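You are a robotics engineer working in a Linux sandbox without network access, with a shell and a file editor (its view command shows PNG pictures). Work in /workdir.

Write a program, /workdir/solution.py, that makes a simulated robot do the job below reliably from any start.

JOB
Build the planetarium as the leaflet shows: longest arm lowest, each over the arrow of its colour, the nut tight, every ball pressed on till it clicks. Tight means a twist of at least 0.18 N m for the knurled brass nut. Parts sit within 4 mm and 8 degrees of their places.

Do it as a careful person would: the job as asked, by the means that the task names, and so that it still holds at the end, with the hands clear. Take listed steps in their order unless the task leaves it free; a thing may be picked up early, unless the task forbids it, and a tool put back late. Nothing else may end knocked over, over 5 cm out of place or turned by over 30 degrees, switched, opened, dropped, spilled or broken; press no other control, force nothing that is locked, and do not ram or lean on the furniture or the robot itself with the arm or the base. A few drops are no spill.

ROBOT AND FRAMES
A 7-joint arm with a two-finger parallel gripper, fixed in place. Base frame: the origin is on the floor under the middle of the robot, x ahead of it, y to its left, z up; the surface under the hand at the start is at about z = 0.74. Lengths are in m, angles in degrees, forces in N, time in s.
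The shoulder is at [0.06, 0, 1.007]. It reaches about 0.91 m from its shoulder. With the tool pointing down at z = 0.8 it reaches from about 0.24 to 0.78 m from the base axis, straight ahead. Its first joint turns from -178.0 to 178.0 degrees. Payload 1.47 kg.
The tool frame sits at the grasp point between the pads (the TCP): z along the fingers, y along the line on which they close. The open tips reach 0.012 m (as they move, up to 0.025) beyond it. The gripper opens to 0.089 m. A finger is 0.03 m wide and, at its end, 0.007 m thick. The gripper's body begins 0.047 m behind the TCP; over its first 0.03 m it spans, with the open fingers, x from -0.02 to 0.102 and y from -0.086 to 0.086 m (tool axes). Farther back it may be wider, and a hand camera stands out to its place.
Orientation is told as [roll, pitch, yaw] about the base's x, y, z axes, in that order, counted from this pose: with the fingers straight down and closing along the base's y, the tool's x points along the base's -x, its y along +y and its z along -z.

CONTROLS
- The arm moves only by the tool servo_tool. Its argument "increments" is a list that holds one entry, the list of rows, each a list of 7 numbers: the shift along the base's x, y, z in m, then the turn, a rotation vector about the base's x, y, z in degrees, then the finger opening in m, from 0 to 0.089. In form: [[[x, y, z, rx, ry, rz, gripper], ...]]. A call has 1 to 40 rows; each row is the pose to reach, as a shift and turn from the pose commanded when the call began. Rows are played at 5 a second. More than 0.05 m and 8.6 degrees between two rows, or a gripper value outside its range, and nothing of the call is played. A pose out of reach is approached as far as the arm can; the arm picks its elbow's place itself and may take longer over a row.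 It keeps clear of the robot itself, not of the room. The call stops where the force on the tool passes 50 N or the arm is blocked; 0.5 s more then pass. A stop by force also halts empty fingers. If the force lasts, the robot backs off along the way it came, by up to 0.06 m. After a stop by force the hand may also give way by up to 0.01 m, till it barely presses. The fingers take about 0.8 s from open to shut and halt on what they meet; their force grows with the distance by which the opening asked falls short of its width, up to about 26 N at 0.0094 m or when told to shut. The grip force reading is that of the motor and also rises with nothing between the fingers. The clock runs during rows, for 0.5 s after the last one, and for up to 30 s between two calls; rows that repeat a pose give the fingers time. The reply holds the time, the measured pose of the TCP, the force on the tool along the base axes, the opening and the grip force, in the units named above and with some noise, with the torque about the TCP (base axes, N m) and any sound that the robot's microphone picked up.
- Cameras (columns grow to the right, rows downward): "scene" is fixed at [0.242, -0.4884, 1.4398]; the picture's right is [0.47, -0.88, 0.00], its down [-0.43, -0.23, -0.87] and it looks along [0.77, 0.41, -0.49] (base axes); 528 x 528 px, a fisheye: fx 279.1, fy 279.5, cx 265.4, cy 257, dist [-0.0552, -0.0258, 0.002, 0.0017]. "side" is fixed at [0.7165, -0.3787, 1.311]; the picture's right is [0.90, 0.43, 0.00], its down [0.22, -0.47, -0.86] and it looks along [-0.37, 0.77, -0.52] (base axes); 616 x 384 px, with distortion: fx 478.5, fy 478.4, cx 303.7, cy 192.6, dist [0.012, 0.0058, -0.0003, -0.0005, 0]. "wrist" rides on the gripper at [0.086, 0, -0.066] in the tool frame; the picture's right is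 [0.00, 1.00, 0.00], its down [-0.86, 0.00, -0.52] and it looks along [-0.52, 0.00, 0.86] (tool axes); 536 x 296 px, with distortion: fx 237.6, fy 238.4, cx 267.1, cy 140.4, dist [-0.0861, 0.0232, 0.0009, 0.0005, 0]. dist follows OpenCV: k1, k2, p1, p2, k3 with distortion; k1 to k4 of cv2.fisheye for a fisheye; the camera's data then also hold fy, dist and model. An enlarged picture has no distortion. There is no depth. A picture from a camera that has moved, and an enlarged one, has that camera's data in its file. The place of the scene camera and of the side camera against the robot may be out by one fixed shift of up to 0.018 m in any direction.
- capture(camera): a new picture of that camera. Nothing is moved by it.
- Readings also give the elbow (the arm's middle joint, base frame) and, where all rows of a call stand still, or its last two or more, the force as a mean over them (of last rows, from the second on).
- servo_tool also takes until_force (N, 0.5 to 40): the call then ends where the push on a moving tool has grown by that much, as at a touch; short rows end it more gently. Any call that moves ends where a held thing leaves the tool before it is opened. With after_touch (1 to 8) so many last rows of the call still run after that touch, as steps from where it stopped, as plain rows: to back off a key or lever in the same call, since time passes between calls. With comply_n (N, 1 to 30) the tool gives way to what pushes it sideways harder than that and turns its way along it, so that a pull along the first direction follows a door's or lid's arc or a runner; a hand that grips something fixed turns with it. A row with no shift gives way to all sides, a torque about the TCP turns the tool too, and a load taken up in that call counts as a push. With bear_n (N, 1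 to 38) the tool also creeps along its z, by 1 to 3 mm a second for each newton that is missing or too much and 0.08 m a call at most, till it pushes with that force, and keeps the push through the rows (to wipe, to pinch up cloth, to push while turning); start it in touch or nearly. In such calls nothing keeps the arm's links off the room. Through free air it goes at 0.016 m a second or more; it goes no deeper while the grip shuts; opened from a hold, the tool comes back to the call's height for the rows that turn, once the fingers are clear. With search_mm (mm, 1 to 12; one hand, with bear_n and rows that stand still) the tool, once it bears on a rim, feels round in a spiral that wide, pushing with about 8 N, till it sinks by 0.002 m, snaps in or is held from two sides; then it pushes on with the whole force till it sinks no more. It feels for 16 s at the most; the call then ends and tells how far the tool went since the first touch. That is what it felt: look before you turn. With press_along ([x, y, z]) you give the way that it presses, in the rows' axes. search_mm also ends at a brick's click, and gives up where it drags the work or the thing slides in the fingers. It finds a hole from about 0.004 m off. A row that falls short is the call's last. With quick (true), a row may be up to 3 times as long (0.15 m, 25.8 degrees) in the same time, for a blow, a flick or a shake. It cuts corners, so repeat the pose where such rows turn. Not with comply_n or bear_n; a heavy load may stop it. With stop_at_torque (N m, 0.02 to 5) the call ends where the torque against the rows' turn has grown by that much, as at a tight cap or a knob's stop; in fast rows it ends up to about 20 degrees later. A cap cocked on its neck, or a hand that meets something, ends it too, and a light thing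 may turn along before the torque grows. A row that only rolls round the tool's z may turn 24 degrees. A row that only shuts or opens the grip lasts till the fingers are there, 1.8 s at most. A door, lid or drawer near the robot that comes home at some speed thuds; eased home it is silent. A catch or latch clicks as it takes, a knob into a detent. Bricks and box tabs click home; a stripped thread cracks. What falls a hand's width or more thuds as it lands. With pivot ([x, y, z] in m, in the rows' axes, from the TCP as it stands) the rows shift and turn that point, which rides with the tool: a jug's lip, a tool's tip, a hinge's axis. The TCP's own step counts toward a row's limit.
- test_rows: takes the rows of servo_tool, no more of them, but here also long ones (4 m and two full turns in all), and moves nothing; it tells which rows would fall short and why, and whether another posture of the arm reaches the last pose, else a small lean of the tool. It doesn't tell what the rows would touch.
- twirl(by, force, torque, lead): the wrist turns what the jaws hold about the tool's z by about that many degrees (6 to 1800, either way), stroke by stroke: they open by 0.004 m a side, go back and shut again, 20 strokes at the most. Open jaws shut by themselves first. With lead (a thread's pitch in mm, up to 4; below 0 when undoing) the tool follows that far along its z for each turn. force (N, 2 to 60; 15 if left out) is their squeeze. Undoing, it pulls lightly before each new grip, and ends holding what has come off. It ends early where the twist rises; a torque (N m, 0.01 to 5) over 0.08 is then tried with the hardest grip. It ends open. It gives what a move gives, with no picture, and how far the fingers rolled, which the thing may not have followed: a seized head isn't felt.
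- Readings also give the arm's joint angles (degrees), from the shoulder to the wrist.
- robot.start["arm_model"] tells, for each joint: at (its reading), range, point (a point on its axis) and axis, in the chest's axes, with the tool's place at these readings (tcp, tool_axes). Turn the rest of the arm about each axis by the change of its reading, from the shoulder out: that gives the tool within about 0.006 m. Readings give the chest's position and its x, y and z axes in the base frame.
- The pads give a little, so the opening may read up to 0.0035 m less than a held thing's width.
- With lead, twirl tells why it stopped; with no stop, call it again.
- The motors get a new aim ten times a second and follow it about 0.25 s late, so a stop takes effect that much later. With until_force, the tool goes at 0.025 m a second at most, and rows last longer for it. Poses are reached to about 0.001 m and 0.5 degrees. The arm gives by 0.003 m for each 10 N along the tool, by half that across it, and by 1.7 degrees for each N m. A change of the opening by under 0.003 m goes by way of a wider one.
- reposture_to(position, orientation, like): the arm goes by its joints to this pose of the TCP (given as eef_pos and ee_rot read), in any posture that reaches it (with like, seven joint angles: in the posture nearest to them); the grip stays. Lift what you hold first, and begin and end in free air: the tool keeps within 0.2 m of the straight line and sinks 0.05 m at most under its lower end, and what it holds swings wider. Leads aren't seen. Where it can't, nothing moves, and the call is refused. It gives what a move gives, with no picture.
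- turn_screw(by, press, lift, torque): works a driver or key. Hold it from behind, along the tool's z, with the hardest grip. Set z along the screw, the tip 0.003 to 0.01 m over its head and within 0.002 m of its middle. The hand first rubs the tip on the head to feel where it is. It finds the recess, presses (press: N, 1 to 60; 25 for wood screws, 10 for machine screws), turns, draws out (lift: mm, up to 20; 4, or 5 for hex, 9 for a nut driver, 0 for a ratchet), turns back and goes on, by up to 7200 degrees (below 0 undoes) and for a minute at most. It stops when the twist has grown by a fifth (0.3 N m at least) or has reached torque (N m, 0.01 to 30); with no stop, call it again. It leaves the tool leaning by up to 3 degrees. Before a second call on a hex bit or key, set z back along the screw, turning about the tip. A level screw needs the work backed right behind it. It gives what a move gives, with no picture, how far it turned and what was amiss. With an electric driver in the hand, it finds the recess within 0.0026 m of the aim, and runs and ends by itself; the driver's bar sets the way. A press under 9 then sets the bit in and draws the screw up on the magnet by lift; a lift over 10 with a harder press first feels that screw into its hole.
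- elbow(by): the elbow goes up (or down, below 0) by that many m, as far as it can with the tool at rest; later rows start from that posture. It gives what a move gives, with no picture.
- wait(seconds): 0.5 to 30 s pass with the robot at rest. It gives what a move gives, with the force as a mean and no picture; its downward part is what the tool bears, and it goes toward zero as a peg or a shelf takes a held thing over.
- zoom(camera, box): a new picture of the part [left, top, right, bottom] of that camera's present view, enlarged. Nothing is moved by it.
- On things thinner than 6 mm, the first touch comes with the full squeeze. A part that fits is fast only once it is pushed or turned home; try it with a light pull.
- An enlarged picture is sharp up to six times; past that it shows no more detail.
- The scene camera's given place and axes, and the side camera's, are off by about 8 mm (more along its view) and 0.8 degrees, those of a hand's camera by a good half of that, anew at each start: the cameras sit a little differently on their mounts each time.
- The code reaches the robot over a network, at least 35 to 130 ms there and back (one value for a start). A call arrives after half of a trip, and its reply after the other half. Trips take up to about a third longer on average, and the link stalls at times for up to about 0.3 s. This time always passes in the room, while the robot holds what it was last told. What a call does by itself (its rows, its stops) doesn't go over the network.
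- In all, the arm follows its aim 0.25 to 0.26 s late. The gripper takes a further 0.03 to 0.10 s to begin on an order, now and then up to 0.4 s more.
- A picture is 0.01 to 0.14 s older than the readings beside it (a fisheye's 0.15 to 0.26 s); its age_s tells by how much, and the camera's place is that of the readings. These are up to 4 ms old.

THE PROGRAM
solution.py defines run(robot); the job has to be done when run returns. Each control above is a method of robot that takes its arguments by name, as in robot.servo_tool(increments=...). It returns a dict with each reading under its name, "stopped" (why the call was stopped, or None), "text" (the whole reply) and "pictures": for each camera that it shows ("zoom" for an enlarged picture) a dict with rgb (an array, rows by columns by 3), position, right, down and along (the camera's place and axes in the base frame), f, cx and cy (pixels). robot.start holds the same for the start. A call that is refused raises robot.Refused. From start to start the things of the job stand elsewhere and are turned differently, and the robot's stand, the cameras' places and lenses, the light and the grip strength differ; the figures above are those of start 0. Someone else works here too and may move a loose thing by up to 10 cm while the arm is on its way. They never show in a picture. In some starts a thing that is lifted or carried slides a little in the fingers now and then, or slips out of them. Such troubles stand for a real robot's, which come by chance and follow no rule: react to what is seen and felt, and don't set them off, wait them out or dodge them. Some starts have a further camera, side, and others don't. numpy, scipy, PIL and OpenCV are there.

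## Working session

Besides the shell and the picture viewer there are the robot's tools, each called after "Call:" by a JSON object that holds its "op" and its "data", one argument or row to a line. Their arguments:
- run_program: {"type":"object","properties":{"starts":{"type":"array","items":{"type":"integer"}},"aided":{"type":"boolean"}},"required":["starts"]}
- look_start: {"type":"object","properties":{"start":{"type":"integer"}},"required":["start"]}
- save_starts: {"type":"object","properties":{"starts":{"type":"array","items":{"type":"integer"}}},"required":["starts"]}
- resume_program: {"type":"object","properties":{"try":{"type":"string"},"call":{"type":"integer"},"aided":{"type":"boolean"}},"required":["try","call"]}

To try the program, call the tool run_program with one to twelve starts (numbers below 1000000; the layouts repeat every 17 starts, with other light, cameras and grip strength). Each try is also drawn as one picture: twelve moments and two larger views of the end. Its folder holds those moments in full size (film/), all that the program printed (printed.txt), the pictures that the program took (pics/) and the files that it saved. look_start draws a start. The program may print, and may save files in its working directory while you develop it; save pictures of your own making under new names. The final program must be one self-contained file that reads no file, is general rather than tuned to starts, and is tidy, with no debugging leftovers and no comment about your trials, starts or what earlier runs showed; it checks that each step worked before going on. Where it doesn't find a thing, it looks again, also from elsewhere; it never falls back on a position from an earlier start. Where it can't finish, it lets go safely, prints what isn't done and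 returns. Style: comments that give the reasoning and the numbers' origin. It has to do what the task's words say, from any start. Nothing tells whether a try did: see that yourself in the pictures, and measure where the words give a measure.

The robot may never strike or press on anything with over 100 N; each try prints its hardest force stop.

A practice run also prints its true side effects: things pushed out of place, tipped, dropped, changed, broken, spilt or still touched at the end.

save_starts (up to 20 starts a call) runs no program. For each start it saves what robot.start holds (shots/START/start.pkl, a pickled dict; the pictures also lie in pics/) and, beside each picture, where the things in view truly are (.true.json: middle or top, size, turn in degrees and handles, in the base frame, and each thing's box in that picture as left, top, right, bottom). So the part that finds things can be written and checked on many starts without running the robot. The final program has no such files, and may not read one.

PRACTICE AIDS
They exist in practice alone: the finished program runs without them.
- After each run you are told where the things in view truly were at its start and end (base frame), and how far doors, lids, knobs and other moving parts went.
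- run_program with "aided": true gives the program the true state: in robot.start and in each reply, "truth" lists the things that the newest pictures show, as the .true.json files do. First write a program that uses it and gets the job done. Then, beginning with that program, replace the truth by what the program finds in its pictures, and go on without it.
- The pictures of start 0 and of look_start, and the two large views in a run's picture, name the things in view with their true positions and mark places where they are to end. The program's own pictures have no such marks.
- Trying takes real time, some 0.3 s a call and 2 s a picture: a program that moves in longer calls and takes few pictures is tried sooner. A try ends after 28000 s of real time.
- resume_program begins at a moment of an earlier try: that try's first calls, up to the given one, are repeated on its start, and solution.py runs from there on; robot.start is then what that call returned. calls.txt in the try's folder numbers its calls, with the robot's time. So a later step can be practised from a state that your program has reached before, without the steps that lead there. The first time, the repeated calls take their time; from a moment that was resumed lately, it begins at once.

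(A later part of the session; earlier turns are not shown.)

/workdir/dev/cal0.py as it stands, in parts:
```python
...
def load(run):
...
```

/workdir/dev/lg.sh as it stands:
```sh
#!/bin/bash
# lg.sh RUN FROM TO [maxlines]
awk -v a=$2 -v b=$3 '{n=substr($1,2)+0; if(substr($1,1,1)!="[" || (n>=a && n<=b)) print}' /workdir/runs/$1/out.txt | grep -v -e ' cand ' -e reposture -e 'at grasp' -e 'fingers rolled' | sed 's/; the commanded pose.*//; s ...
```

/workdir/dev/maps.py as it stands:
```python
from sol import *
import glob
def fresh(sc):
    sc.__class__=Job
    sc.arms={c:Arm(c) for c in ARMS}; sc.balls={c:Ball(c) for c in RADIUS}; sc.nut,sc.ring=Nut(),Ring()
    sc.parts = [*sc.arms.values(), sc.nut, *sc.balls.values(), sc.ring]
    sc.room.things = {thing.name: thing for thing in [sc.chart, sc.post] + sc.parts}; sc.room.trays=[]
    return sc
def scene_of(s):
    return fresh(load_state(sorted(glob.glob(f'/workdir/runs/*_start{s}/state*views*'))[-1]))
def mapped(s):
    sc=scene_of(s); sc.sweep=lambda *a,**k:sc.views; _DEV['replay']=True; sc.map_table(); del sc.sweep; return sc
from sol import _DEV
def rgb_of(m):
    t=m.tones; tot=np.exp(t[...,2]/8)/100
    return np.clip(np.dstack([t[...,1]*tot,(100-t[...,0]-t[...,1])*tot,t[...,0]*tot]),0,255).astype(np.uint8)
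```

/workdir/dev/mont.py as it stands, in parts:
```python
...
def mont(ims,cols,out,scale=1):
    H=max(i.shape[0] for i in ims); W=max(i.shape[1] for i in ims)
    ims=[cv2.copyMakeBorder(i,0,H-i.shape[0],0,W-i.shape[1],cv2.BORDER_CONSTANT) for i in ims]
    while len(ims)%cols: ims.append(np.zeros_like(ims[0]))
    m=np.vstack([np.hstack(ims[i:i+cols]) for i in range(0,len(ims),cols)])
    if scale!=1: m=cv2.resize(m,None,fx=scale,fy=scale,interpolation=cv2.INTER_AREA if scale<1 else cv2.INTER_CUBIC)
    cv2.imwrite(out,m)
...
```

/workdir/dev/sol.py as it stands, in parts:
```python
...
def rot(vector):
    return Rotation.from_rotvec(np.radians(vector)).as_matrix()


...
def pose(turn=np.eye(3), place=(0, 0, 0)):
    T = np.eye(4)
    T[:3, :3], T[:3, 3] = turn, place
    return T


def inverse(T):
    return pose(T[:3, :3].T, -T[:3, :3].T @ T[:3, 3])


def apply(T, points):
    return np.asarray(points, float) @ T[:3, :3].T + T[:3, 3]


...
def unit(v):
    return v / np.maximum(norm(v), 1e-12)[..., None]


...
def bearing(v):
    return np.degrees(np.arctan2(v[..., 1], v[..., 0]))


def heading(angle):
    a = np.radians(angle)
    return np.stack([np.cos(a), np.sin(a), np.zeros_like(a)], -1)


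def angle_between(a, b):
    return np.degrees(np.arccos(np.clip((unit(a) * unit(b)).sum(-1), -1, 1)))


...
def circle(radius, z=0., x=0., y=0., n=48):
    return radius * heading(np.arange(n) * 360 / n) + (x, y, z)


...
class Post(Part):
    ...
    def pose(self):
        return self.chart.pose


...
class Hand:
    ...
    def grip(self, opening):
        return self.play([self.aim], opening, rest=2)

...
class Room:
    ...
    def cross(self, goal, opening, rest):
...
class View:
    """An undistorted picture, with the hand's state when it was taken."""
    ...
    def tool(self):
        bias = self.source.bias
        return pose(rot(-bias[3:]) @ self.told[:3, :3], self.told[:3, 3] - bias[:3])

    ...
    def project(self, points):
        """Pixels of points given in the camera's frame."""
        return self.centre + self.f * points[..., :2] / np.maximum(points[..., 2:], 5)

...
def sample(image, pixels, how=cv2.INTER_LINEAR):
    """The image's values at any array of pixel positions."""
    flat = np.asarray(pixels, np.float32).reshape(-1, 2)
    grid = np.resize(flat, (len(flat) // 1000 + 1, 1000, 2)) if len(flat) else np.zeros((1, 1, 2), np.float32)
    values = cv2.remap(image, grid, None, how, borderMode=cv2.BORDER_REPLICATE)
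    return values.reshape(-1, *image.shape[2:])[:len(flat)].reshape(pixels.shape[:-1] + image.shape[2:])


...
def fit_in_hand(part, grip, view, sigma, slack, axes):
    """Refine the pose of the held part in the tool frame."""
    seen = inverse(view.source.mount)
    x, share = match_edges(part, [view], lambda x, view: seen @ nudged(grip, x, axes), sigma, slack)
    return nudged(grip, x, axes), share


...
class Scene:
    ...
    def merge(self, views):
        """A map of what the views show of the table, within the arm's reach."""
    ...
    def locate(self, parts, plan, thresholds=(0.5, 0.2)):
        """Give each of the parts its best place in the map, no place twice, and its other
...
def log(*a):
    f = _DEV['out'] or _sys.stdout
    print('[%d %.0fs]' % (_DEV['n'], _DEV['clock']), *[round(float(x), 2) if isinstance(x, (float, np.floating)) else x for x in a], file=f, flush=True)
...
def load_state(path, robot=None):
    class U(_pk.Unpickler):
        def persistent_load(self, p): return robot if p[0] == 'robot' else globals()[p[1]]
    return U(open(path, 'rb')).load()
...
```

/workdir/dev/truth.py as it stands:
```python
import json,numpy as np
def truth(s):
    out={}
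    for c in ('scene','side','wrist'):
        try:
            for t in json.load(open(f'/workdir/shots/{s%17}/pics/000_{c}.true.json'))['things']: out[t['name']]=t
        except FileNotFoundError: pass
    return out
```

View /workdir/v/a.png

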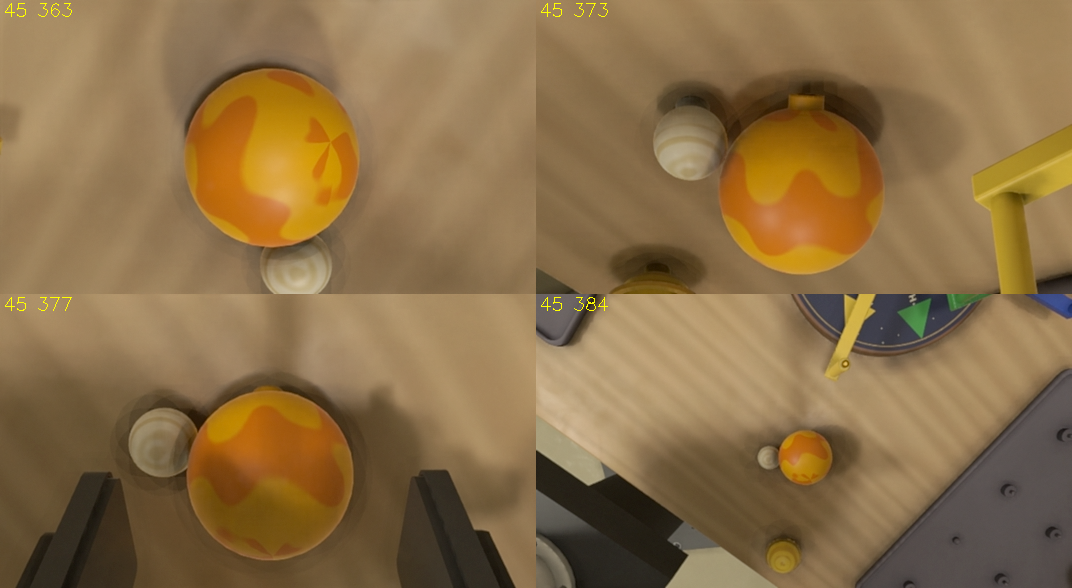

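```bash
cd /workdir/dev && grep -h "white planet\|moon" ../runs/022_start45/out.txt | head -30 | cut -c1-150; for s in 49 60 81 45 44 36; do echo $s $(grep -h "found" ../runs/022_start$s/out.txt | head -20| awk '{ if ($NF<0.7) print $4,$5,$NF";"}') $(grep -h "found" ../runs/022_start$s/out.txt | head -20 | wc -l); done; cat det.py
```

```text
[82 75s]    cand white planet [222.2   38.41 752.36] 0.15 0.38 1
[82 75s]    cand white planet [ 321.11 -558.7   752.45] 0.48 0.37 1
[82 75s]    cand white planet [220.25 212.63 752.21] 0.36 0.37 1
[82 75s]    cand moon [ 324.6  -844.94  748.41] 0.44 0.58 1
[82 75s]    cand moon [ 390.32 -443.54  754.36] 0.83 0.5 1
[82 75s]    cand moon [684.25  67.5  748.36] 0.45 0.5 1
[82 75s]    cand moon [441.56 302.82 754.15] 0.53 0.39 1
[82 75s] found moon [ 390.32 -443.54  754.36] -0.0 0.63
[82 75s] lead moon 0.35 [ 324.6  -844.94  748.41]
[82 75s] lead moon 0.34 [684.25  67.5  748.36]
[82 75s]    cand white planet [222.2   38.41 752.36] 0.15 0.38 1
[82 75s]    cand white planet [ 321.11 -558.7   752.45] 0.48 0.37 1
[82 75s]    cand white planet [220.25 212.63 752.21] 0.36 0.37 1
[82 75s] found white planet [ 321.11 -558.7   752.45] -0.0 0.32
[82 75s] lead white planet 0.24 [220.25 212.63 752.21]
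[86 92s] fenced white planet 405.49 False
[86 92s] fenced moon 272.62 False
49 yellow arm 0.56; brown arm 0.65; orange planet 0.53; green planet 0.64; brown planet 0.68; moon [ 0.57; 20
60 blue arm 0.52; white arm 0.65; white planet 0.62; moon [ 0.64; red arm 0.44; 20
81 white arm 0.59; yellow planet 0.65; moon [394.02 0.66; orange planet 0.43; 20
45 blue arm 0.6; brown arm 0.62; moon [ 0.63; orange planet 0.31; white planet 0.32; 20
44 teal arm 0.69; yellow arm 0.67; yellow planet 0.55; moon [353.81 0.51; white planet 0.34; 20
36 white arm 0.68; moon [467.97 0.64; orange planet 0.45; 20
from maps import *
from truth import truth
import sol,sys,time
for s in map(int,sys.argv[1:]):
    L=[]; sol.log=lambda *a:L.append(a)
    t=time.time(); sc=mapped(s); print(s,'%.0fs'%(time.time()-t),end=' '); m=sc.merge(sc.views); T=truth(s); im=rgb_of(m)
    for u in m.pixels(sc.spots).astype(int): im[u[1]:u[1]+2,u[0]:u[0]+2]=(0,255,0)
    alt={p.name:[round(float(a[2]),2) for a in L if isinstance(a[0],str) and a[0]=='lead' and a[1]==p.name] for p in sc.parts}; out=[]
    for p in sc.parts:
        t=T.get(p.name.replace(' arm',' planet arm').replace('ring','flat planet ring'))
        if p.pose is None: out.append('MISSING %s'%p.name); continue
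        c=apply(p.pose,((p.length-9)/2,10*(p.colour=='green'),0)) if isinstance(p,Arm) else p.pose[:3,3]
        e=norm(c[:2]-1000*np.array(t['centre'][:2])) if t else 0
        if e>3 or p.merit<.45 or max(alt[p.name]+[0])>p.merit-.15: out.append('%s%s e%.0f %.2f%s'%(p.name[:3],p.name.partition(' ')[2][:1].upper(),e,p.merit,alt[p.name][:1] or ''))
        u=m.pixels(p.pose[:3,3]).round().astype(int); cv2.circle(im,tuple(map(int,u)),int(p.top[0]/m.scale+4),(255,0,255),1)
    im=im[::-1].copy()
    for p in sc.parts:
        if p.pose is not None: u=m.pixels(p.pose[:3,3]).round().astype(int); cv2.putText(im,p.name[:6],(int(u[0])+12,int(len(im)-u[1])-8),0,.4,(0,255,255),1)
    cv2.imwrite(f'../v/det{s}.png',im); print('  ',' | '.join(out))
```

```bash
cd /workdir/dev && cat > hv.py <<'E'
from sol import *
import sol,glob,pickle,os,sys
def state(run,n):
    f=[f for f in sorted(glob.glob(f'/workdir/runs/{run}/state*')) if int(f.split('state_')[1][:4])<=n]
    return load_state(f[-1])
def views_of(run,ns,job):
    f=open(f'/workdir/runs/{run}/log.pkl','rb'); out={}; gap=89
    while True:
        try: n,name,k,d=pickle.load(f)
        except EOFError: break
        if isinstance(d,dict) and 'finger_gap' in d: gap=1000*d['finger_gap']
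        if n in ns and name=='zoom':
            p=d['pictures']['zoom']; p['rgb']=cv2.imdecode(p['rgb'],1); out[n]=View(job.camera,p); out[n].gap=gap
        if n>max(ns): break
    return [out[n] for n in ns if n in out]
E
cat > t6.py <<'E'
from hv import *
j=state('022_start45',384)
print([(p.name,round(p.merit,2)) for p in j.parts if p.merit<.5])
for v in views_of('022_start45',[362,384,403,422],j):
    w=j.balls['white']; w.merit=0.3
    j.locate([w],j.merge([v]),(0.45,))
E
python3 t6.py; ./lg.sh 022_start45 355 364
```

```text
[('white planet', np.float64(0.32)), ('orange planet', np.float64(0.31))]
[0 0s]    cand white planet [ 333.6  -129.55  752.28] 0.57 0.42 1
[0 0s]    cand white planet [ 159.31 -132.31  752.56] 0.31 0.36 1
[0 0s]    cand white planet [ 220.82 -351.44  752.35] 0.36 0.33 1
[0 0s]    cand white planet [ 220.42 -141.37  752.43] 0.44 0.31 1
[0 0s]    cand white planet [ 333.78 -130.14  752.37] 0.88 0.51 1
[0 0s]    cand white planet [216.43 -10.76 752.45] 0.48 0.3 1
[0 0s]    cand white planet [220.28 -93.08 752.36] 0.36 0.29 1
[0 0s] found white planet [ 333.78 -130.14  752.37] -0.0 0.67
[0 0s] lead white planet 0.3 [216.43 -10.76 752.45]
[0 0s] lead white planet 0.22 [220.28 -93.08 752.36]
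[0 0s]    cand white planet [ 333.78 -129.82  752.36] 0.96 0.55 1
[0 0s]    cand white planet [212.28  -0.58 752.36] 0.35 0.37 1
[0 0s] found white planet [ 333.78 -129.82  752.36] 0.0 0.76
[0 0s] lead white planet 0.24 [212.28  -0.58 752.36]
[357 708s] chart 0.99 [533.59 -95. 740.35] [-0.56 -0.03 -0.] [-0. 0. -0.05]
[358 708s] twirled [0.65 -0.71 -0.47] 43.2 nut 0.79 0.97
[362 713s] review []
[363 713s] confirm sun 0.99 [356.07 -154.35 763.36] [-1.22 0.7 -1.39] [-0. 0. -0.]
```

```bash
cd /workdir/dev && grep TROUBLE ../runs/022_start36/out.txt | cut -c1-60 | tr '\n' ';'; echo; ./lg.sh 022_start36 290 345 50 170
```

```text
[315 432s] TROUBLE nut there is no place to set it down;[317 451s] TROUBLE nut there is no place to set it down;[319 469s] TROUBLE nut there is no place to set it down;[321 489s] TROUBLE nut there is no place to set it down;[323 510s] TROUBLE nut there is no place to set it down;[325 530s] TROUBLE nut there is no place to set it down;[668 1217s] TROUBLE yellow planet it did not click;[679 1233s] TROUBLE yellow planet it did not click;[695 1254s] TROUBLE yellow planet it did not click;[732 1328s] TROUBLE yellow planet it did not click;[745 1346s] TROUBLE yellow planet it did not click;[761 1366s] TROUBLE yellow planet it did not click;[806 1449s] TROUBLE yellow planet it did not click;[877 1584s] TROUBLE orange planet the hand did not get there;[879 1586s] TROUBLE orange planet the hand did not get there;[881 1590s] TROUBLE orange planet the hand did not get there;
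[294 408s] over seat [0.13 -0.25 24.89] 0.22
[295 410s] stopped in row 8: force
[295 410s] lower [0.13 -0.15 4.09] [-1.23 -0.41 5.63]
[298 413s] chart 0.99 [631.84 -10.66 740.29] [0.07 -0.49 0.] [0. 0. -0.01]
[299 413s] check brown arm 0.96 [-0.05 0.12 -1.07] [-0.42 -0.33 -0.05]
[303 418s] review []
[304 418s] confirm nut 0.97 [759.32 -385.69 740.75] [-0.51 -0.26 0.26] [0. 0. 0.]
[304 418s] plan nut False inf 2.36 30 44.0 42 [-13.92 0. 26.99] lean 33.0
[307 422s] confirm nut 0.96 [759.57 -385.35 741.18] [0.25 0.34 0.42] [-0.01 -0. -0.]
[307 422s] confirm nut 0.92 [759.54 -385.57 741.76] [-0.04 -0.22 0.58] [-0. -0.01 0.]
[309 426s] lower [-0.62 -0.35 0.22] [0.21 0.15 0.17]
[313 430s] shut 28.8 [-0.23 -0.07 -0.1]
[315 432s] grip nut 0.78 [-13.85 -0.03 26.36] [-0.01 -0.03 0.22] [0.01 -0.02 0.01] 28.8
[315 432s] TROUBLE nut there is no place to set it down
[317 451s] grip nut 0.75 [-13.88 -0.06 26.38] [-0.02 -0.03 0.03] [0.01 -0.01 0.01] 28.8
[317 451s] TROUBLE nut there is no place to set it down
[319 469s] grip nut 0.76 [-13.91 -0.06 26.37] [-0.02 0. 0.01] [0.02 -0.01 0.01] 28.8
[319 469s] TROUBLE nut there is no place to set it down
[321 489s] grip nut 0.75 [-13.94 -0.05 26.41] [-0.01 0.01 0.05] [0.02 -0.01 0.01] 28.8
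[321 489s] TROUBLE nut there is no place to set it down
[323 510s] grip nut 0.76 [-13.98 -0.06 26.44] [-0.02 -0.01 0.04] [0.01 -0.01 0.01] 28.8
[323 510s] TROUBLE nut there is no place to set it down
[325 530s] grip nut 0.75 [-14.01 -0.05 26.44] [-0.02 0.01 0.02] [0.02 -0.01 0.01] 28.8
[325 530s] TROUBLE nut there is no place to set it down
[327 550s] grip nut 0.73 [-14.07 -0.04 26.48] [-0.02 0. 0.07] [0.01 -0.01 0.01] 28.8
[327 550s] parking [504.56 226.26 746.37] 1.66 0.0 3.9 0.0
[332 566s] stopped in row 7: force
[332 566s] lower [0.06 1.38 4.16] [0.4 0.7 -0.2]
[337 571s] review []
[338 571s] confirm nut 0.96 [505.04 227.13 747.54] [0.45 -0.44 0.02] [-0.01 -0. -0.]
[338 571s] plan nut True 2.24 0.0 30 44.0 42 [-0.02 0. 25.87] lean -0.0
[341 577s] confirm nut 0.94 [505.11 228.31 748.22] [0.06 1.18 0.67] [-0.01 0. 0.]
[341 577s] confirm nut 0.86 [504.96 227.58 747.75] [-0.15 -0.73 -0.47] [-0.01 -0.01 -0.]
```

```bash
cd /workdir/dev && ./lg.sh 022_start36 640 850 200 170 | grep -v -e parking -e chart -e 'stopped in row' -e review
```

```text
[644 1172s] confirm yellow planet 1.0 [513.95 -198.08 765.89] [0.18 -0.58 0.99] [-0. 0. 0.]
[647 1176s] orient yellow planet 0.86 spare -0.32 tilt 1.89 16.65 evidence 81.27
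[647 1176s] plan yellow planet True 1.09 1.09 37.0 51.0 42 [8.63 0. 10.7] lean -20.0
[650 1191s] confirm yellow planet 0.9 [512.77 -198.44 764.62] [-1.22 -0.27 -0.63] [0.02 -0.04 -0.]
[650 1191s] confirm yellow planet 0.78 [513.82 -198.18 765.28] [1.05 0.26 0.67] [0.01 -0.07 0.]
[653 1196s] lower [0.58 0.43 -0.09] [0.02 -0.07 0.03]
[657 1200s] shut 36.7 [0.12 -0.22 0.63]
[661 1206s] stub in hand 7.67 16.73
[661 1206s] grip yellow planet 0.87 [8.85 0.01 11.37] [0.11 0.01 0.22] [-0.84 7.62 0.31] 36.7
[663 1206s] arm yellow arm 0.99 [0.15 0. 0.01] [0.02 0.03 0.03] pin [-0.12 -0.16 -0.06]
[665 1210s] over seat [-0.16 -0. 9.04] 0.2
[666 1214s] lower [1.14 -0.2 7.14] [4.2 0. -0.2]
[667 1216s] lower [0.1 0.1 8.8] [1.3 -1.1 1.1]
[668 1217s] TROUBLE yellow planet it did not click
[672 1221s] stub in hand 0.3 19.21
[672 1221s] grip yellow planet 0.86 [8.96 -0. 11.4] [0.09 -0.02 0.08] [0.21 0.18 -0.11] 36.7
[674 1221s] arm yellow arm 0.99 [0.07 -0. -0.01] [0.02 0.02 -0.13] pin [-0.27 0.14 -0.05]
[676 1225s] over seat [0.14 -0.3 9.71] 0.31
[677 1229s] lower [1.44 -0.3 7.21] [0.7 -0.6 1.8]
[678 1232s] lower [-0.1 -0.1 9.] [-0.19 0.27 15.88]
[679 1233s] TROUBLE yellow planet it did not click
[683 1237s] stub in hand 0.52 19.22
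[683 1237s] grip yellow planet 0.88 [9.01 -0.03 11.35] [0.07 -0.02 -0.02] [0.25 0.43 -0.14] 36.7
[685 1237s] arm yellow arm 0.99 [0.1 0. 0.02] [0.02 0.01 0.03] pin [-0.06 -0.11 -0.]
[692 1246s] over seat [0.55 -0.12 10.31] 0.28
[693 1250s] lower [1.05 -0.22 6.91] [4.2 0.7 0.9]
[694 1252s] lower [1.1 0.1 8.] [0.59 -0.49 12.5]
[695 1254s] TROUBLE yellow planet it did not click
[697 1256s] stub in hand 0.89 14.71
[697 1256s] grip yellow planet 0.87 [9.07 -0. 11.29] [0.08 0.03 -0.02] [-0.29 0.83 0.15] 36.7
[702 1272s] lower [0.18 -0.04 3.04] [-1.2 -1. 1.1]
[708 1278s] confirm yellow planet 1.0 [502.71 224.91 766.29] [-2. -1.29 0.69] [-0. 0. 0.]
[711 1282s] orient yellow planet 0.78 spare -0.39 tilt 1.6 154.16 evidence 82.28
[711 1282s] plan yellow planet True 0.67 0.67 37.0 51.0 42 [3.63 0. 10.41] lean -20.0
[714 1296s] confirm yellow planet 0.82 [501.03 223.73 764.31] [-1.73 -1.13 -0.87] [0.01 0.01 -0.]
[714 1296s] confirm yellow planet 0.73 [502.63 224.81 765.39] [1.61 1.08 1.08] [0. -0.01 -0.]
[716 1300s] lower [-0.06 1.22 -0.02] [0.32 -0.37 -0.26]
[720 1304s] shut 36.6 [-0.13 -0.11 -0.02]
[725 1313s] stub in hand 7.12 16.07
[725 1313s] grip yellow planet 0.9 [4.64 0.02 11.81] [0.1 0.02 1.78] [0.39 7.11 -0.15] 36.6
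[727 1313s] arm yellow arm 0.94 [0.07 -0. -0.04] [0.01 0.04 -0.16] pin [-0.33 0.15 -0.12]
[729 1317s] over seat [0.16 0.06 9.88] 0.16
[730 1319s] lower [-0.04 0.46 13.28] [0.9 0.4 1.4]
[731 1327s] rubbed [2.18 0.41 -1.3] [-0.2 -0.4 0.3]
[732 1328s] TROUBLE yellow planet it did not click
[736 1332s] stub in hand 0.52 18.16
[736 1332s] grip yellow planet 0.88 [4.68 -0. 11.81] [0.04 -0.02 0.02] [0.27 0.42 -0.14] 36.6
[738 1332s] arm yellow arm 0.96 [-0.02 -0. -0.07] [0.02 0.02 0.07] pin [0.07 -0.09 -0.11]
[742 1338s] over seat [0.07 0.17 9.98] 0.17
[743 1342s] lower [2.27 -0.13 7.78] [3. 0.7 1.3]
[744 1344s] lower [0.3 0. 8.7] [0.2 0. 1.5]
[745 1346s] TROUBLE yellow planet it did not click
[749 1350s] stub in hand 0.99 18.17
[749 1350s] grip yellow planet 0.89 [4.7 -0.01 11.77] [0.03 -0. -0.02] [-0.86 0.15 0.45] 36.6
[751 1350s] arm yellow arm 0.95 [0.02 -0. -0.03] [0.02 0. -0.07] pin [-0.14 0.1 -0.04]
[758 1358s] over seat [-0.02 0.59 9.75] 0.38
[759 1362s] lower [2.08 -0.41 7.65] [2.9 0. 0.7]
[760 1365s] lower [0.1 -0.1 8.8] [2.3 0.5 3.3]
[761 1366s] TROUBLE yellow planet it did not click
[763 1368s] stub in hand 0.3 18.97
[763 1368s] grip yellow planet 0.9 [4.74 0.01 11.75] [0.05 0.02 -0.01] [-0.2 -0.19 0.11] 36.6
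[768 1380s] lower [0.55 0.64 3.12] [0.4 -0.2 0.8]
[774 1386s] confirm yellow planet 0.99 [502.94 225.54 766.3] [-2.2 -1.38 0.61] [-0. 0. -0.]
[777 1390s] orient yellow planet 0.57 spare 1.39 tilt 28.44 -77.03 evidence 27.14
[780 1398s] orient yellow planet 0.76 spare -0.1 tilt 2.77 -173.38 evidence 107.32
[780 1398s] plan yellow planet True 0.64 0.64 37.0 51.0 42 [-1.37 0. 11.45] lean -20.0
[783 1412s] confirm yellow planet 0.8 [501.62 224.48 764.36] [-1.41 -1.41 -1.1] [0.02 0.01 0.]
[783 1412s] confirm yellow planet 0.63 [502.93 225.51 765.73] [1.31 1.04 1.37] [-0.01 -0.02 -0.]
[785 1416s] lower [0.17 -0.71 -0.32] [0.18 0.06 -0.13]
[788 1419s] shut 36.5 [0.06 -0.05 0.12]
[793 1426s] stub in hand 7.91 15.19
[793 1426s] grip yellow planet 0.94 [-1.6 -0.06 11.49] [0.08 -0.06 -0.15] [-2.28 7.52 0.87] 36.5
[795 1426s] arm yellow arm 0.95 [0.04 0. -0.07] [0.01 0.04 -0.05] pin [-0.14 0.02 -0.15]
[802 1435s] over seat [1.32 0.29 10.71] 0.34
[803 1438s] lower [0.22 0.09 13.61] [1.1 -1.1 1.1]
[804 1445s] rubbed [-1.8 0.42 -4.23] [-6.6 2.2 4.9]
[805 1448s] lower [1.1 0.1 8.4] [-1.1 -0.1 -0.7]
[806 1449s] TROUBLE yellow planet it did not click
[810 1453s] stub in hand 18.16 7.36
[810 1453s] grip yellow planet 0.87 [-1.9 -0.14 10.88] [0.02 -0.08 -0.68] [0.71 -18.14 0.43] 36.5
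[812 1453s] arm yellow arm 0.95 [0.01 0. -0.01] [0.02 -0.03 -0.] pin [-0. 0.05 0.06]
[815 1457s] stub in hand 0.79 14.12
[815 1457s] grip yellow planet 0.86 [-1.86 -0.08 10.92] [0.03 0.06 0.05] [0.77 -0.03 -0.13] 36.5
[817 1457s] arm yellow arm 1.0 [0.05 0.01 -0.04] [0.01 0.05 0.3] pin [0.34 -0.51 -0.15]
[821 1462s] over seat [-0.21 -0.18 10.25] 0.36
[822 1466s] lower [0.69 -0.08 7.45] [0.5 0.6 1.]
[826 1469s] check yellow planet 0.88 [-0.35 0.26 -0.01] [1.04 -1.73 0.]
[831 1475s] confirm orange planet 0.91 [459.07 -436.37 758.42] [-0.3 -3.03 -1.95] [0. -0. 0.]
[834 1479s] orient orange planet 0.91 spare -4.6 tilt 117.46 83.77 evidence 15.74
[837 1486s] orient orange planet 0.85 spare -4.69 tilt 118.53 82.61 evidence 19.78
[837 1486s] plan orange planet False inf 0.58 38 52.0 42 [-0. 0. 14.34] lean -30.0
[841 1497s] confirm orange planet 0.96 [459.1 -436.3 757.84] [-0.03 -0.01 -0.16] [0.01 -0. 0.]
[841 1497s] confirm orange planet 0.91 [459.11 -436.32 757.93] [0.01 -0.01 0.09] [0.01 -0.02 0.]
[844 1502s] lower [0.51 -0.77 -0.55] [-0.06 0.29 -0.12]
[846 1504s] shut 36.2 [-0.13 -0.06 0.32]
[848 1506s] stub in hand 0.26 -0.13
[848 1506s] grip orange planet 0.99 [-0.16 0.16 13.94] [0.04 0.16 0.44] [-0. -0. 0.] 36.2
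```

```bash
cd /workdir/dev && cat > t6.py <<'E'
from hv import *
from mont import mont
ims=[]
for run,n,st in (('022_start36',661,659),('022_start36',793,791),('022_start36',815,808)):
    j=state(run,st); b=j.balls['yellow']; v=views_of(run,[n],j)[0]
    print(b.grip[:3])
    im=cv2.resize(v.rgb[...,::-1],None,fx=2,fy=2,interpolation=cv2.INTER_CUBIC); raw=im.copy()
    G=b.grip.copy(); b.oriented=False
    down = -v.tool[2, :3]; axes = np.column_stack([unit(np.cross(Y, down)), Y, down])
    G,_=fit_in_hand(b,G,v,(0.2, 0.5, 2, 0.5, 0.7,.01),3,axes)
    for col,t in (((255,0,0),0),((0,0,255),7.5)):
        C=inverse(j.camera.mount)@pose(rot(t*Y)@G[:3,:3],G[:3,3])
        for c in (circle(18.5,-3),circle(18.5,-5),circle(5,-b.depth,n=24)):
            for u in v.project(apply(C,c)): cv2.circle(im,tuple((2*u+.5).round().astype(int).tolist()),1,col,-1)
    ims+=[raw[:,200:-200],im[:,200:-200]]
mont(ims[:4],2,'/workdir/v/a.png',1)
E
python3 t6.py
```

```text
[[ 0.91  0.24 -0.35  8.67]
 [ 0.26 -0.97  0.    0.  ]
 [-0.34 -0.09 -0.94 11.21]]
[[ 0.81  0.47 -0.35 -1.62]
 [ 0.5  -0.87  0.    0.  ]
 [-0.3  -0.18 -0.94 11.65]]
[[ 0.76  0.46 -0.47 -1.6 ]
 [ 0.5  -0.87 -0.04 -0.06]
 [-0.42 -0.2  -0.88 11.49]]
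```

View /workdir/v/a.png

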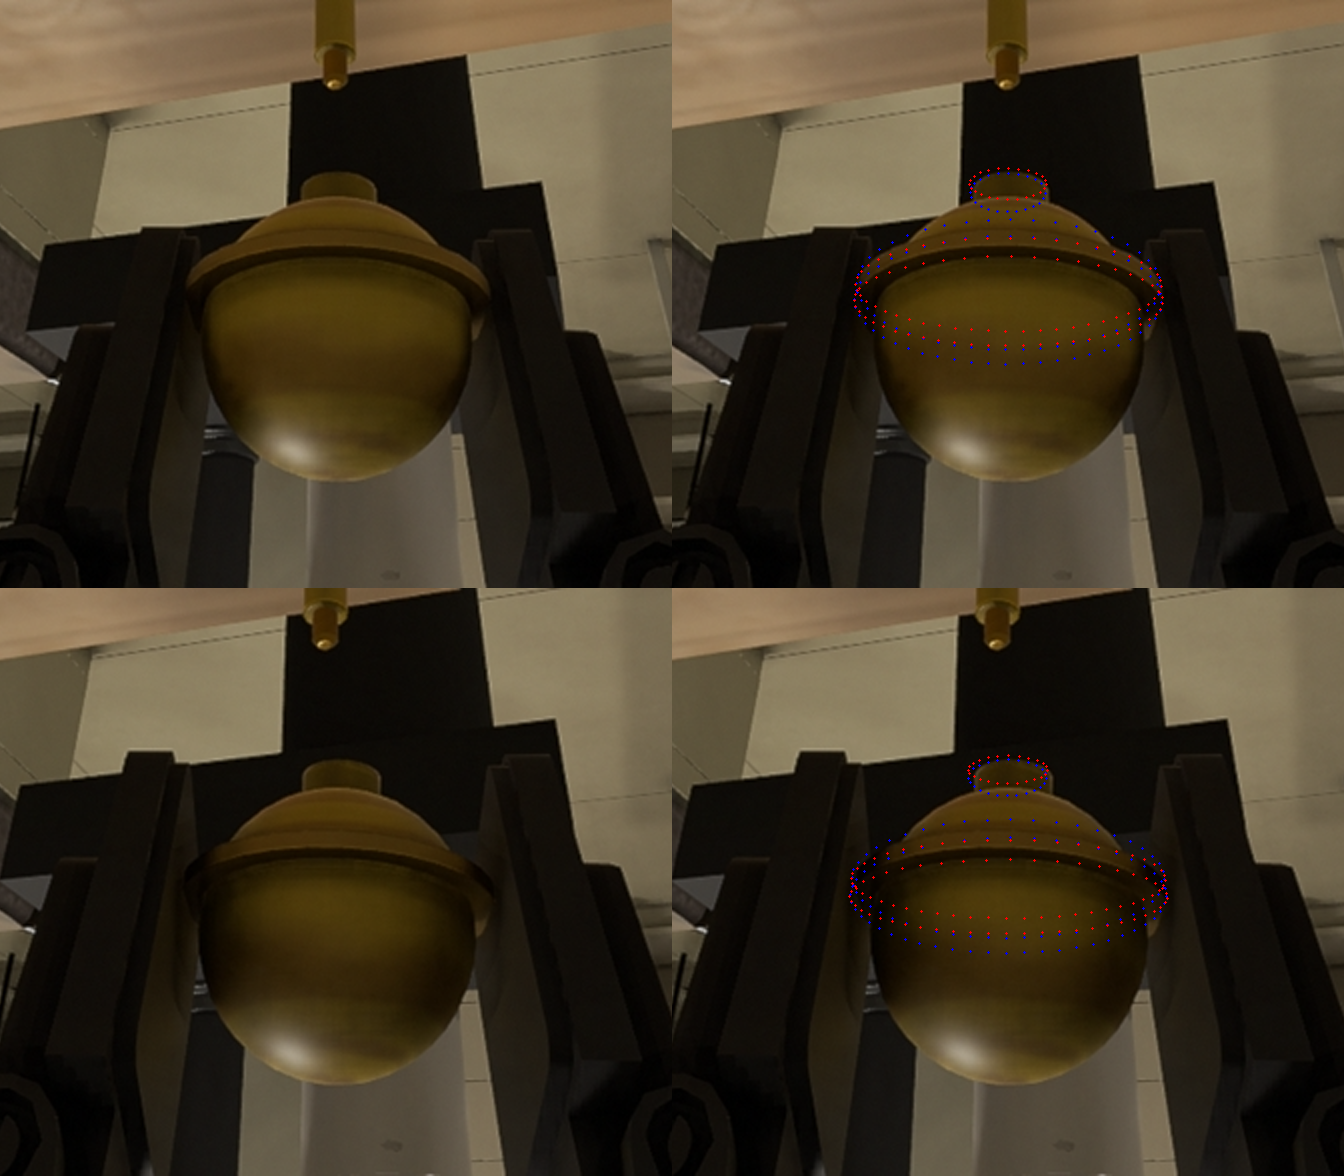

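```bash
cd /workdir/dev && cat > t6.py <<'E'
from hv import *
for run,n,st in (('022_start36',661,659),('022_start36',725,723),('022_start36',793,791)):
    j=state(run,st); b=j.balls['yellow']; v=views_of(run,[n],j)[0]
    G=b.grip.copy(); b.oriented=False
    down = -v.tool[2, :3]; axes = np.column_stack([unit(np.cross(Y, down)), Y, down])
    G,_=fit_in_hand(b,G,v,(0.2, 0.5, 2, 0.5, 0.7,.01),3,axes)
    C=inverse(j.camera.mount)@G; e=inverse(C)[:3,3]; a=bearing(e); print('elev',90-angle_between(e,Z))
    zs=np.arange(-6,3,.25)
    pr=np.array([sample(v.rgb.astype(np.float32),v.project(apply(C,18.5*heading(a+np.arange(-25,26,5.))+z*Z))).sum(-1).mean() for z in zs])
    print(' '.join('%.2f:%d'%(z,d) for z,d in zip(zs,np.gradient(pr)) if abs(d)>3))
E
python3 t6.py;  ./lg.sh 022_start49 1 2000 2000 170 | grep -v -e parking -e chart -e 'stopped in row' -e review > /tmp/l.txt; awk '/plan nut/{f=1} f' /tmp/l.txt | head -22; echo ...; awk '/plan moon/{f=1} f' /tmp/l.txt | head -48
```

```text
elev 22.00732690591913
-5.50:-5 -5.25:-4 -5.00:-3 -4.75:-5 -4.50:-9 -4.25:-11 -4.00:-6 -3.75:4 -3.50:4 -2.50:4 -2.25:-7 -2.00:-39 -1.75:-36 -1.50:-8 -1.25:-3 -0.75:16 -0.50:22 -0.25:8 1.00:3 1.25:5 1.50:7 1.75:6 2.00:5 2.25:6 2.50:6 2.75:6
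elev 21.23429908894572
-6.00:-5 -5.75:-5 -5.50:-4 -5.25:-3 -5.00:-4 -4.75:-8 -4.50:-9 -4.25:-10 -3.75:6 -3.50:3 -2.50:5 -2.25:-15 -2.00:-45 -1.75:-28 -1.50:-5 -1.25:-4 -1.00:4 -0.75:20 -0.50:17 -0.25:5 0.75:4 1.00:4 1.25:5 1.50:6 1.75:6 2.00:6 2.25:6 2.50:6 2.75:5
elev 18.707998979638845
-6.00:-3 -5.25:-3 -5.00:-7 -4.75:-9 -4.50:-7 -4.25:-4 -3.75:4 -3.50:5 -2.25:-10 -2.00:-31 -1.75:-30 -1.50:-14 -1.00:11 -0.75:14 -0.50:8 -0.25:6 0.75:3 1.00:5 1.25:6 1.50:5 1.75:5 2.00:5 2.25:5 2.50:5 2.75:4
[374 564s] plan nut True 2.17 0.0 30 44.0 42 [0. -0. 25.87] lean 0.0
[377 569s] confirm nut 1.0 [652.5 -321.4 741.82] [0.64 -0.67 0.89] [0. 0.01 -0.]
[377 569s] confirm nut 0.94 [652.31 -321.16 741.84] [-0.19 0.24 0.02] [-0.01 0. -0.]
[379 572s] lower [0.39 -0.15 -0.41] [-0.02 -0.5 -0.19]
[380 574s] shut 29.4 [0.27 0.08 0.01]
[381 576s] TROUBLE nut it did not come up
[386 580s] confirm nut 0.92 [650.99 -320.87 740.37] [-0.84 0.03 0.1] [-0. -0. 0.]
[386 580s] plan nut True 2.17 0.0 30 44.0 42 [0. -0. 25.87] lean 0.0
[389 585s] confirm nut 1.0 [651.9 -320.98 741.33] [0.91 -0.11 0.96] [0. 0.01 -0.]
[389 585s] confirm nut 0.95 [651.58 -320.95 741.28] [-0.32 0.03 -0.05] [-0. -0. -0.]
[391 589s] lower [-0.08 -0.25 -0.15] [-0.06 0.19 0.13]
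[392 590s] shut 28.5 [0.07 0.14 0.12]
[396 598s] grip nut 1.0 [0.07 0.07 29.52] [0.06 0.07 3.7] [0.02 -0.25 0.] 28.5
[403 605s] over seat [0.15 -0.14 12.48] 0.07
[404 606s] lower [0.55 -0.24 4.78] [0.7 -0.6 -0.7]
[407 669s] twirled [-0.15 -0.14 4.38] 44.0 nut 4.33 0.96
[411 730s] twirled [0.05 -0.14 1.48] 44.0 nut 1.43 0.96
[415 765s] twirled [0.35 0.26 2.38] 44.0 nut 0.57 0.96
[420 769s] confirm sun 0.99 [673.91 33.83 766.86] [-0.59 -0.21 1.37] [0. 0. -0.]
[423 774s] orient sun 0.94 spare -0.64 tilt 21.89 -0.57 evidence 2.04
[423 774s] plan sun True 1.59 1.59 48 62.0 42 [0. -0. 12.92] lean -20.0
[427 786s] confirm sun 0.98 [673.43 34.32 766.86] [-0.55 0.5 -0.24] [-0. 0. -0.]
...
[588 1055s] plan moon False inf 2.7 13.0 27.0 42 [10. 0. 22.23] lean -20.0
[592 1064s] confirm moon 0.94 [428.2 -134.36 752.72] [-0.02 -0.47 0.64] [0.01 0. 0.]
[592 1064s] confirm moon 0.92 [428.13 -133.87 752.17] [-0.07 0.49 -0.55] [0.04 0.01 0.]
[595 1069s] lower [0.26 -0.36 -0.07] [0.04 -0.23 0.16]
[596 1070s] shut 12.4 [-0.24 0.13 -0.02]
[598 1072s] stub in hand 0.7 4.21
[598 1072s] grip moon 0.82 [8.82 0.12 20.39] [-0.02 0.12 -2.05] [-0. 0. 0.] 12.4
[603 1109s] lower [0.21 -0.17 2.41] [0.2 0.7 -0.6]
[609 1116s] confirm moon 0.96 [464.77 270.93 752.35] [-0.23 -0.11 0.17] [0. 0. -0.]
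[612 1120s] orient moon 0.74 spare -1.84 tilt 78.34 -125.09 evidence 12.5
[615 1125s] orient moon 0.75 spare -1.89 tilt 78.34 -125.09 evidence 16.9
[615 1125s] plan moon True 9.01 3.77 13.0 27.0 42 [-10. 0. 22.56] lean 30.0
[618 1138s] confirm moon 0.99 [464.41 270.99 752.9] [-0.47 -0.05 0.37] [-0. -0.01 0.]
[618 1138s] confirm moon 0.9 [464.7 271.03 752.64] [0.3 0.04 -0.26] [-0.01 -0. 0.]
[620 1142s] lower [-0.11 0.63 0.13] [-0.14 0.51 -0.03]
[622 1144s] shut 12.8 [-0.17 0.04 -0.04]
[627 1155s] stub in hand 1.21 0.99
[627 1155s] grip moon 0.52 [-10.78 0.23 21.91] [0. 0.23 -0.96] [-0. -0. 0.] 12.3
[629 1155s] arm green arm 0.95 [0.17 -0.12 -0.12] [0. -0.11 -0.15] pin [-0.31 -0.17 0.01]
[633 1161s] over seat [0. -0.34 10.35] 0.49
[634 1163s] lower [0.6 -1.04 12.95] [0.4 0.9 2.5]
[635 1171s] rubbed [-0.91 1.55 -5.08] [-5.1 3.4 3.3]
[636 1174s] lower [1. 0. 4.7] [-6.79 2.37 11.86]
[637 1175s] TROUBLE moon it did not click
[641 1180s] stub in hand 1.21 -5.43
[641 1180s] grip moon 0.5 [-10.27 0.25 22.37] [-0. 0.02 0.69] [-0. 0. 0.] 12.3
[641 1180s] TROUBLE moon it is not seen in the hand
[645 1184s] stub in hand 0.7 -5.2
[645 1184s] grip moon 0.48 [-10.29 0.29 22.34] [0. 0.06 0.65] [-0. -0. 0.] 12.3
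[645 1184s] TROUBLE moon it is not seen in the hand
[647 1186s] stub in hand 0.7 -5.3
[647 1186s] grip moon 0.45 [-10.29 0.26 22.35] [0. 0.03 0.66] [-0. -0. 0.] 12.3
[652 1226s] lower [-0.08 0.24 0.63] [-0.98 -0.09 1.76]
[658 1232s] confirm moon 0.69 [509.34 297.34 753.64] [2.67 4.78 0.27] [-0. 0. 0.]
[661 1236s] orient moon 0.84 spare -0.02 tilt 9.68 -50.32 evidence 4.29
[661 1236s] plan moon True 5.48 1.51 13.0 27.0 42 [10. 0. 19.75] lean -20.0
[664 1249s] confirm moon 0.98 [509.37 297.59 754.32] [-0.14 0.08 -0.08] [-0.01 -0. -0.]
[664 1249s] confirm moon 0.92 [509.48 297.63 754.46] [0.12 0.04 0.14] [-0. -0. 0.]
[666 1252s] lower [0. 0.19 0.36] [0.25 0.1 0.05]
[667 1254s] shut 12.5 [-0.01 -0.02 0.]
[672 1263s] stub in hand 0.7 -2.09
[672 1263s] grip moon 0.86 [10.72 0.24 21.86] [0.01 0.24 1.87] [0. -0. -0.] 12.5
[674 1263s] arm green arm 0.95 [0.04 0.02 -0.02] [-0.04 -0.05 0.43] pin [0.59 0.22 0.02]
[675 1265s] over seat [-0.14 -0.29 9.93] 0.35
[676 1270s] heard: snap
[676 1270s] lower [0.56 0.31 3.13] [-0.85 1.91 5.11]
[680 1273s] check moon 0.94 [0.28 0.26 0.17] [0.02 -0.13 0.]
[685 1280s] confirm blue planet 1.0 [353.47 -490.14 752.6] [-1.66 -0.53 -1.45] [0. 0. -0.]
```

```bash
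cd /workdir/dev && ./lg.sh 022_start60 232 252 30 170; echo; for s in 49 36; do grep -h -e "check " -e "stub in hand" ../runs/022_start$s/out.txt | cut -c1-110 | tail -26 | tr -s ' ' ; echo; done; awk '/plan ring/{f=1} f' /tmp/l.txt | head -22
```

```text
[232 366s] chart 0.99 [580.31 56.89 740.48] [0.11 -0.24 -0.] [-0. -0. -0.02]
[233 366s] check red arm 0.9 [-0.05 0.09 0.51] [-0.11 0.06 0.02]
[236 371s] review []
[237 371s] confirm green arm 0.86 [431.09 562.17 739.76] [-0.23 0.08 -0.37] [0.13 -0.03 0.07]
[237 371s] plan green arm True 4.21 0.69 28 42.0 42 [0.02 0. 26.77] lean -0.0
[240 379s] confirm green arm 0.0 [431.98 562.18 739.77] [0.89 0.01 0.] [-0. -0. 1.62]
[240 379s] TROUBLE green arm it is no longer there
[244 384s] review ['green arm']
[244 384s] found green arm [528.85 582.57 740.42] -142.39 0.79
[248 388s] confirm green arm 0.94 [529.1 582.56 740.07] [0.25 -0.01 -0.35] [0.05 -0.04 0.18]
[248 388s] plan green arm True 5.59 2.51 28 42.0 42 [-12.07 -0. 27.55] lean 15.0
[251 395s] confirm green arm 0.93 [528.37 582.68 739.59] [-0.73 0.13 -0.48] [0.03 -0.02 0.1]
[251 395s] confirm green arm 0.91 [529.01 582.68 740.48] [0.63 -0.01 0.89] [0.08 -0.04 -0.06]

[448 814s] check sun 0.97 [-0.14 -0.1 -0.18] [0.05 0.03 0. ]
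[473 859s] stub in hand 0.5 8.57
[482 869s] check red planet 1.0 [-0.68 -1.41 -0.45] [-0.15 0.17 0. ]
[504 918s] stub in hand 0.72 3.1
[518 933s] check green planet 0.99 [0.44 0.31 0.3 ] [0.11 0.01 0. ]
[536 970s] stub in hand 1.3 4.91
[549 984s] check white planet 0.96 [-0.16 -0.1 -0.51] [-0.06 -0.06 0. ]
[569 1028s] stub in hand 0.56 6.11
[577 1036s] check brown planet 0.92 [-0.47 0.16 0.72] [-0.38 0.14 0. ]
[598 1072s] stub in hand 0.7 4.21
[627 1155s] stub in hand 1.21 0.99
[641 1180s] stub in hand 1.21 -5.43
[645 1184s] stub in hand 0.7 -5.2
[647 1186s] stub in hand 0.7 -5.3
[672 1263s] stub in hand 0.7 -2.09
[680 1273s] check moon 0.94 [0.28 0.26 0.17] [ 0.02 -0.13 0. ]
[702 1318s] stub in hand 0.83 6.99
[710 1328s] check blue planet 0.97 [-0.15 0.15 -0.15] [ 0. -0.27 -0. ]
[728 1366s] stub in hand 0.62 6.8
[736 1375s] check teal planet 0.98 [0.24 0.16 0.11] [-0.07 0.07 -0. ]
[756 1409s] stub in hand 7.43 15.45
[767 1425s] stub in hand 3.82 15.65
[781 1441s] check yellow planet 0.87 [0.38 0.15 0.14] [-0.98 -2.92 -0. ]
[799 1470s] stub in hand 0.44 4.97
[809 1482s] check orange planet 0.95 [ 0.4 0.25 -0.72] [-0.07 0.01 -0. ]
[832 1515s] check ring 0.98 [ 0.44 -0.36 1.6 ] [-0.09 0.35 0. ]

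[525 990s] stub in hand 0.56 7.98
[539 1004s] check brown planet 0.94 [-0.13 0.07 0.08] [-0.12 0. 0. ]
[565 1052s] stub in hand 1.21 -5.67
[574 1064s] check moon 1.0 [ 0.15 0.29 -0.05] [0.22 0.02 0. ]
[594 1101s] stub in hand 0.37 7.28
[606 1114s] check blue planet 0.98 [-1.18 -0.81 1.05] [-0.11 0.05 -0. ]
[629 1154s] stub in hand 0.36 6.33
[639 1166s] check teal planet 1.0 [-0.84 -0.62 -0.32] [-0.09 0.02 0. ]
[661 1206s] stub in hand 7.67 16.73
[672 1221s] stub in hand 0.3 19.21
[683 1237s] stub in hand 0.52 19.22
[697 1256s] stub in hand 0.89 14.71
[725 1313s] stub in hand 7.12 16.07
[736 1332s] stub in hand 0.52 18.16
[749 1350s] stub in hand 0.99 18.17
[763 1368s] stub in hand 0.3 18.97
[793 1426s] stub in hand 7.91 15.19
[810 1453s] stub in hand 18.16 7.36
[815 1457s] stub in hand 0.79 14.12
[826 1469s] check yellow planet 0.88 [-0.35 0.26 -0.01] [ 1.04 -1.73 0. ]
[848 1506s] stub in hand 0.26 -0.13
[883 1593s] stub in hand 2.22 9.79
[909 1654s] stub in hand 3.23 8.62
[940 1728s] stub in hand 0.44 5.07
[954 1743s] check orange planet 0.89 [-0.09 -0.43 -0.2 ] [-0.19 -0.08 0. ]
[980 1777s] check ring 0.93 [0.29 0.15 2.05] [-0.26 -0.08 -0. ]

[814 1489s] plan ring True 0.22 0.0 56 70.0 42 [0. 0. 18.01] lean 0.0
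[817 1495s] confirm ring 0.99 [509.26 -305.14 756.13] [0.17 -0.24 -0.67] [0.01 0.03 -0.]
[817 1495s] confirm ring 0.98 [509.17 -305.02 756.06] [-0.1 0.12 -0.07] [-0.05 0.04 0.]
[819 1498s] lower [0.03 0.02 0.23] [0.16 0.26 0.02]
[820 1500s] shut 55.8 [-0.08 0.02 0.3]
[824 1506s] grip ring 0.89 [-0.11 0.02 18.34] [0.03 0.02 -0.] [-0.05 -0.04 -0.] 55.8
[827 1509s] over seat [-0.14 0.11 24.01] 0.1
[828 1512s] lower [0.36 -0.19 2.71] [0.8 0.3 0.1]
[832 1515s] check ring 0.98 [0.44 -0.36 1.6] [-0.09 0.35 0.]
[834 1518s] end; real 3693.34
```

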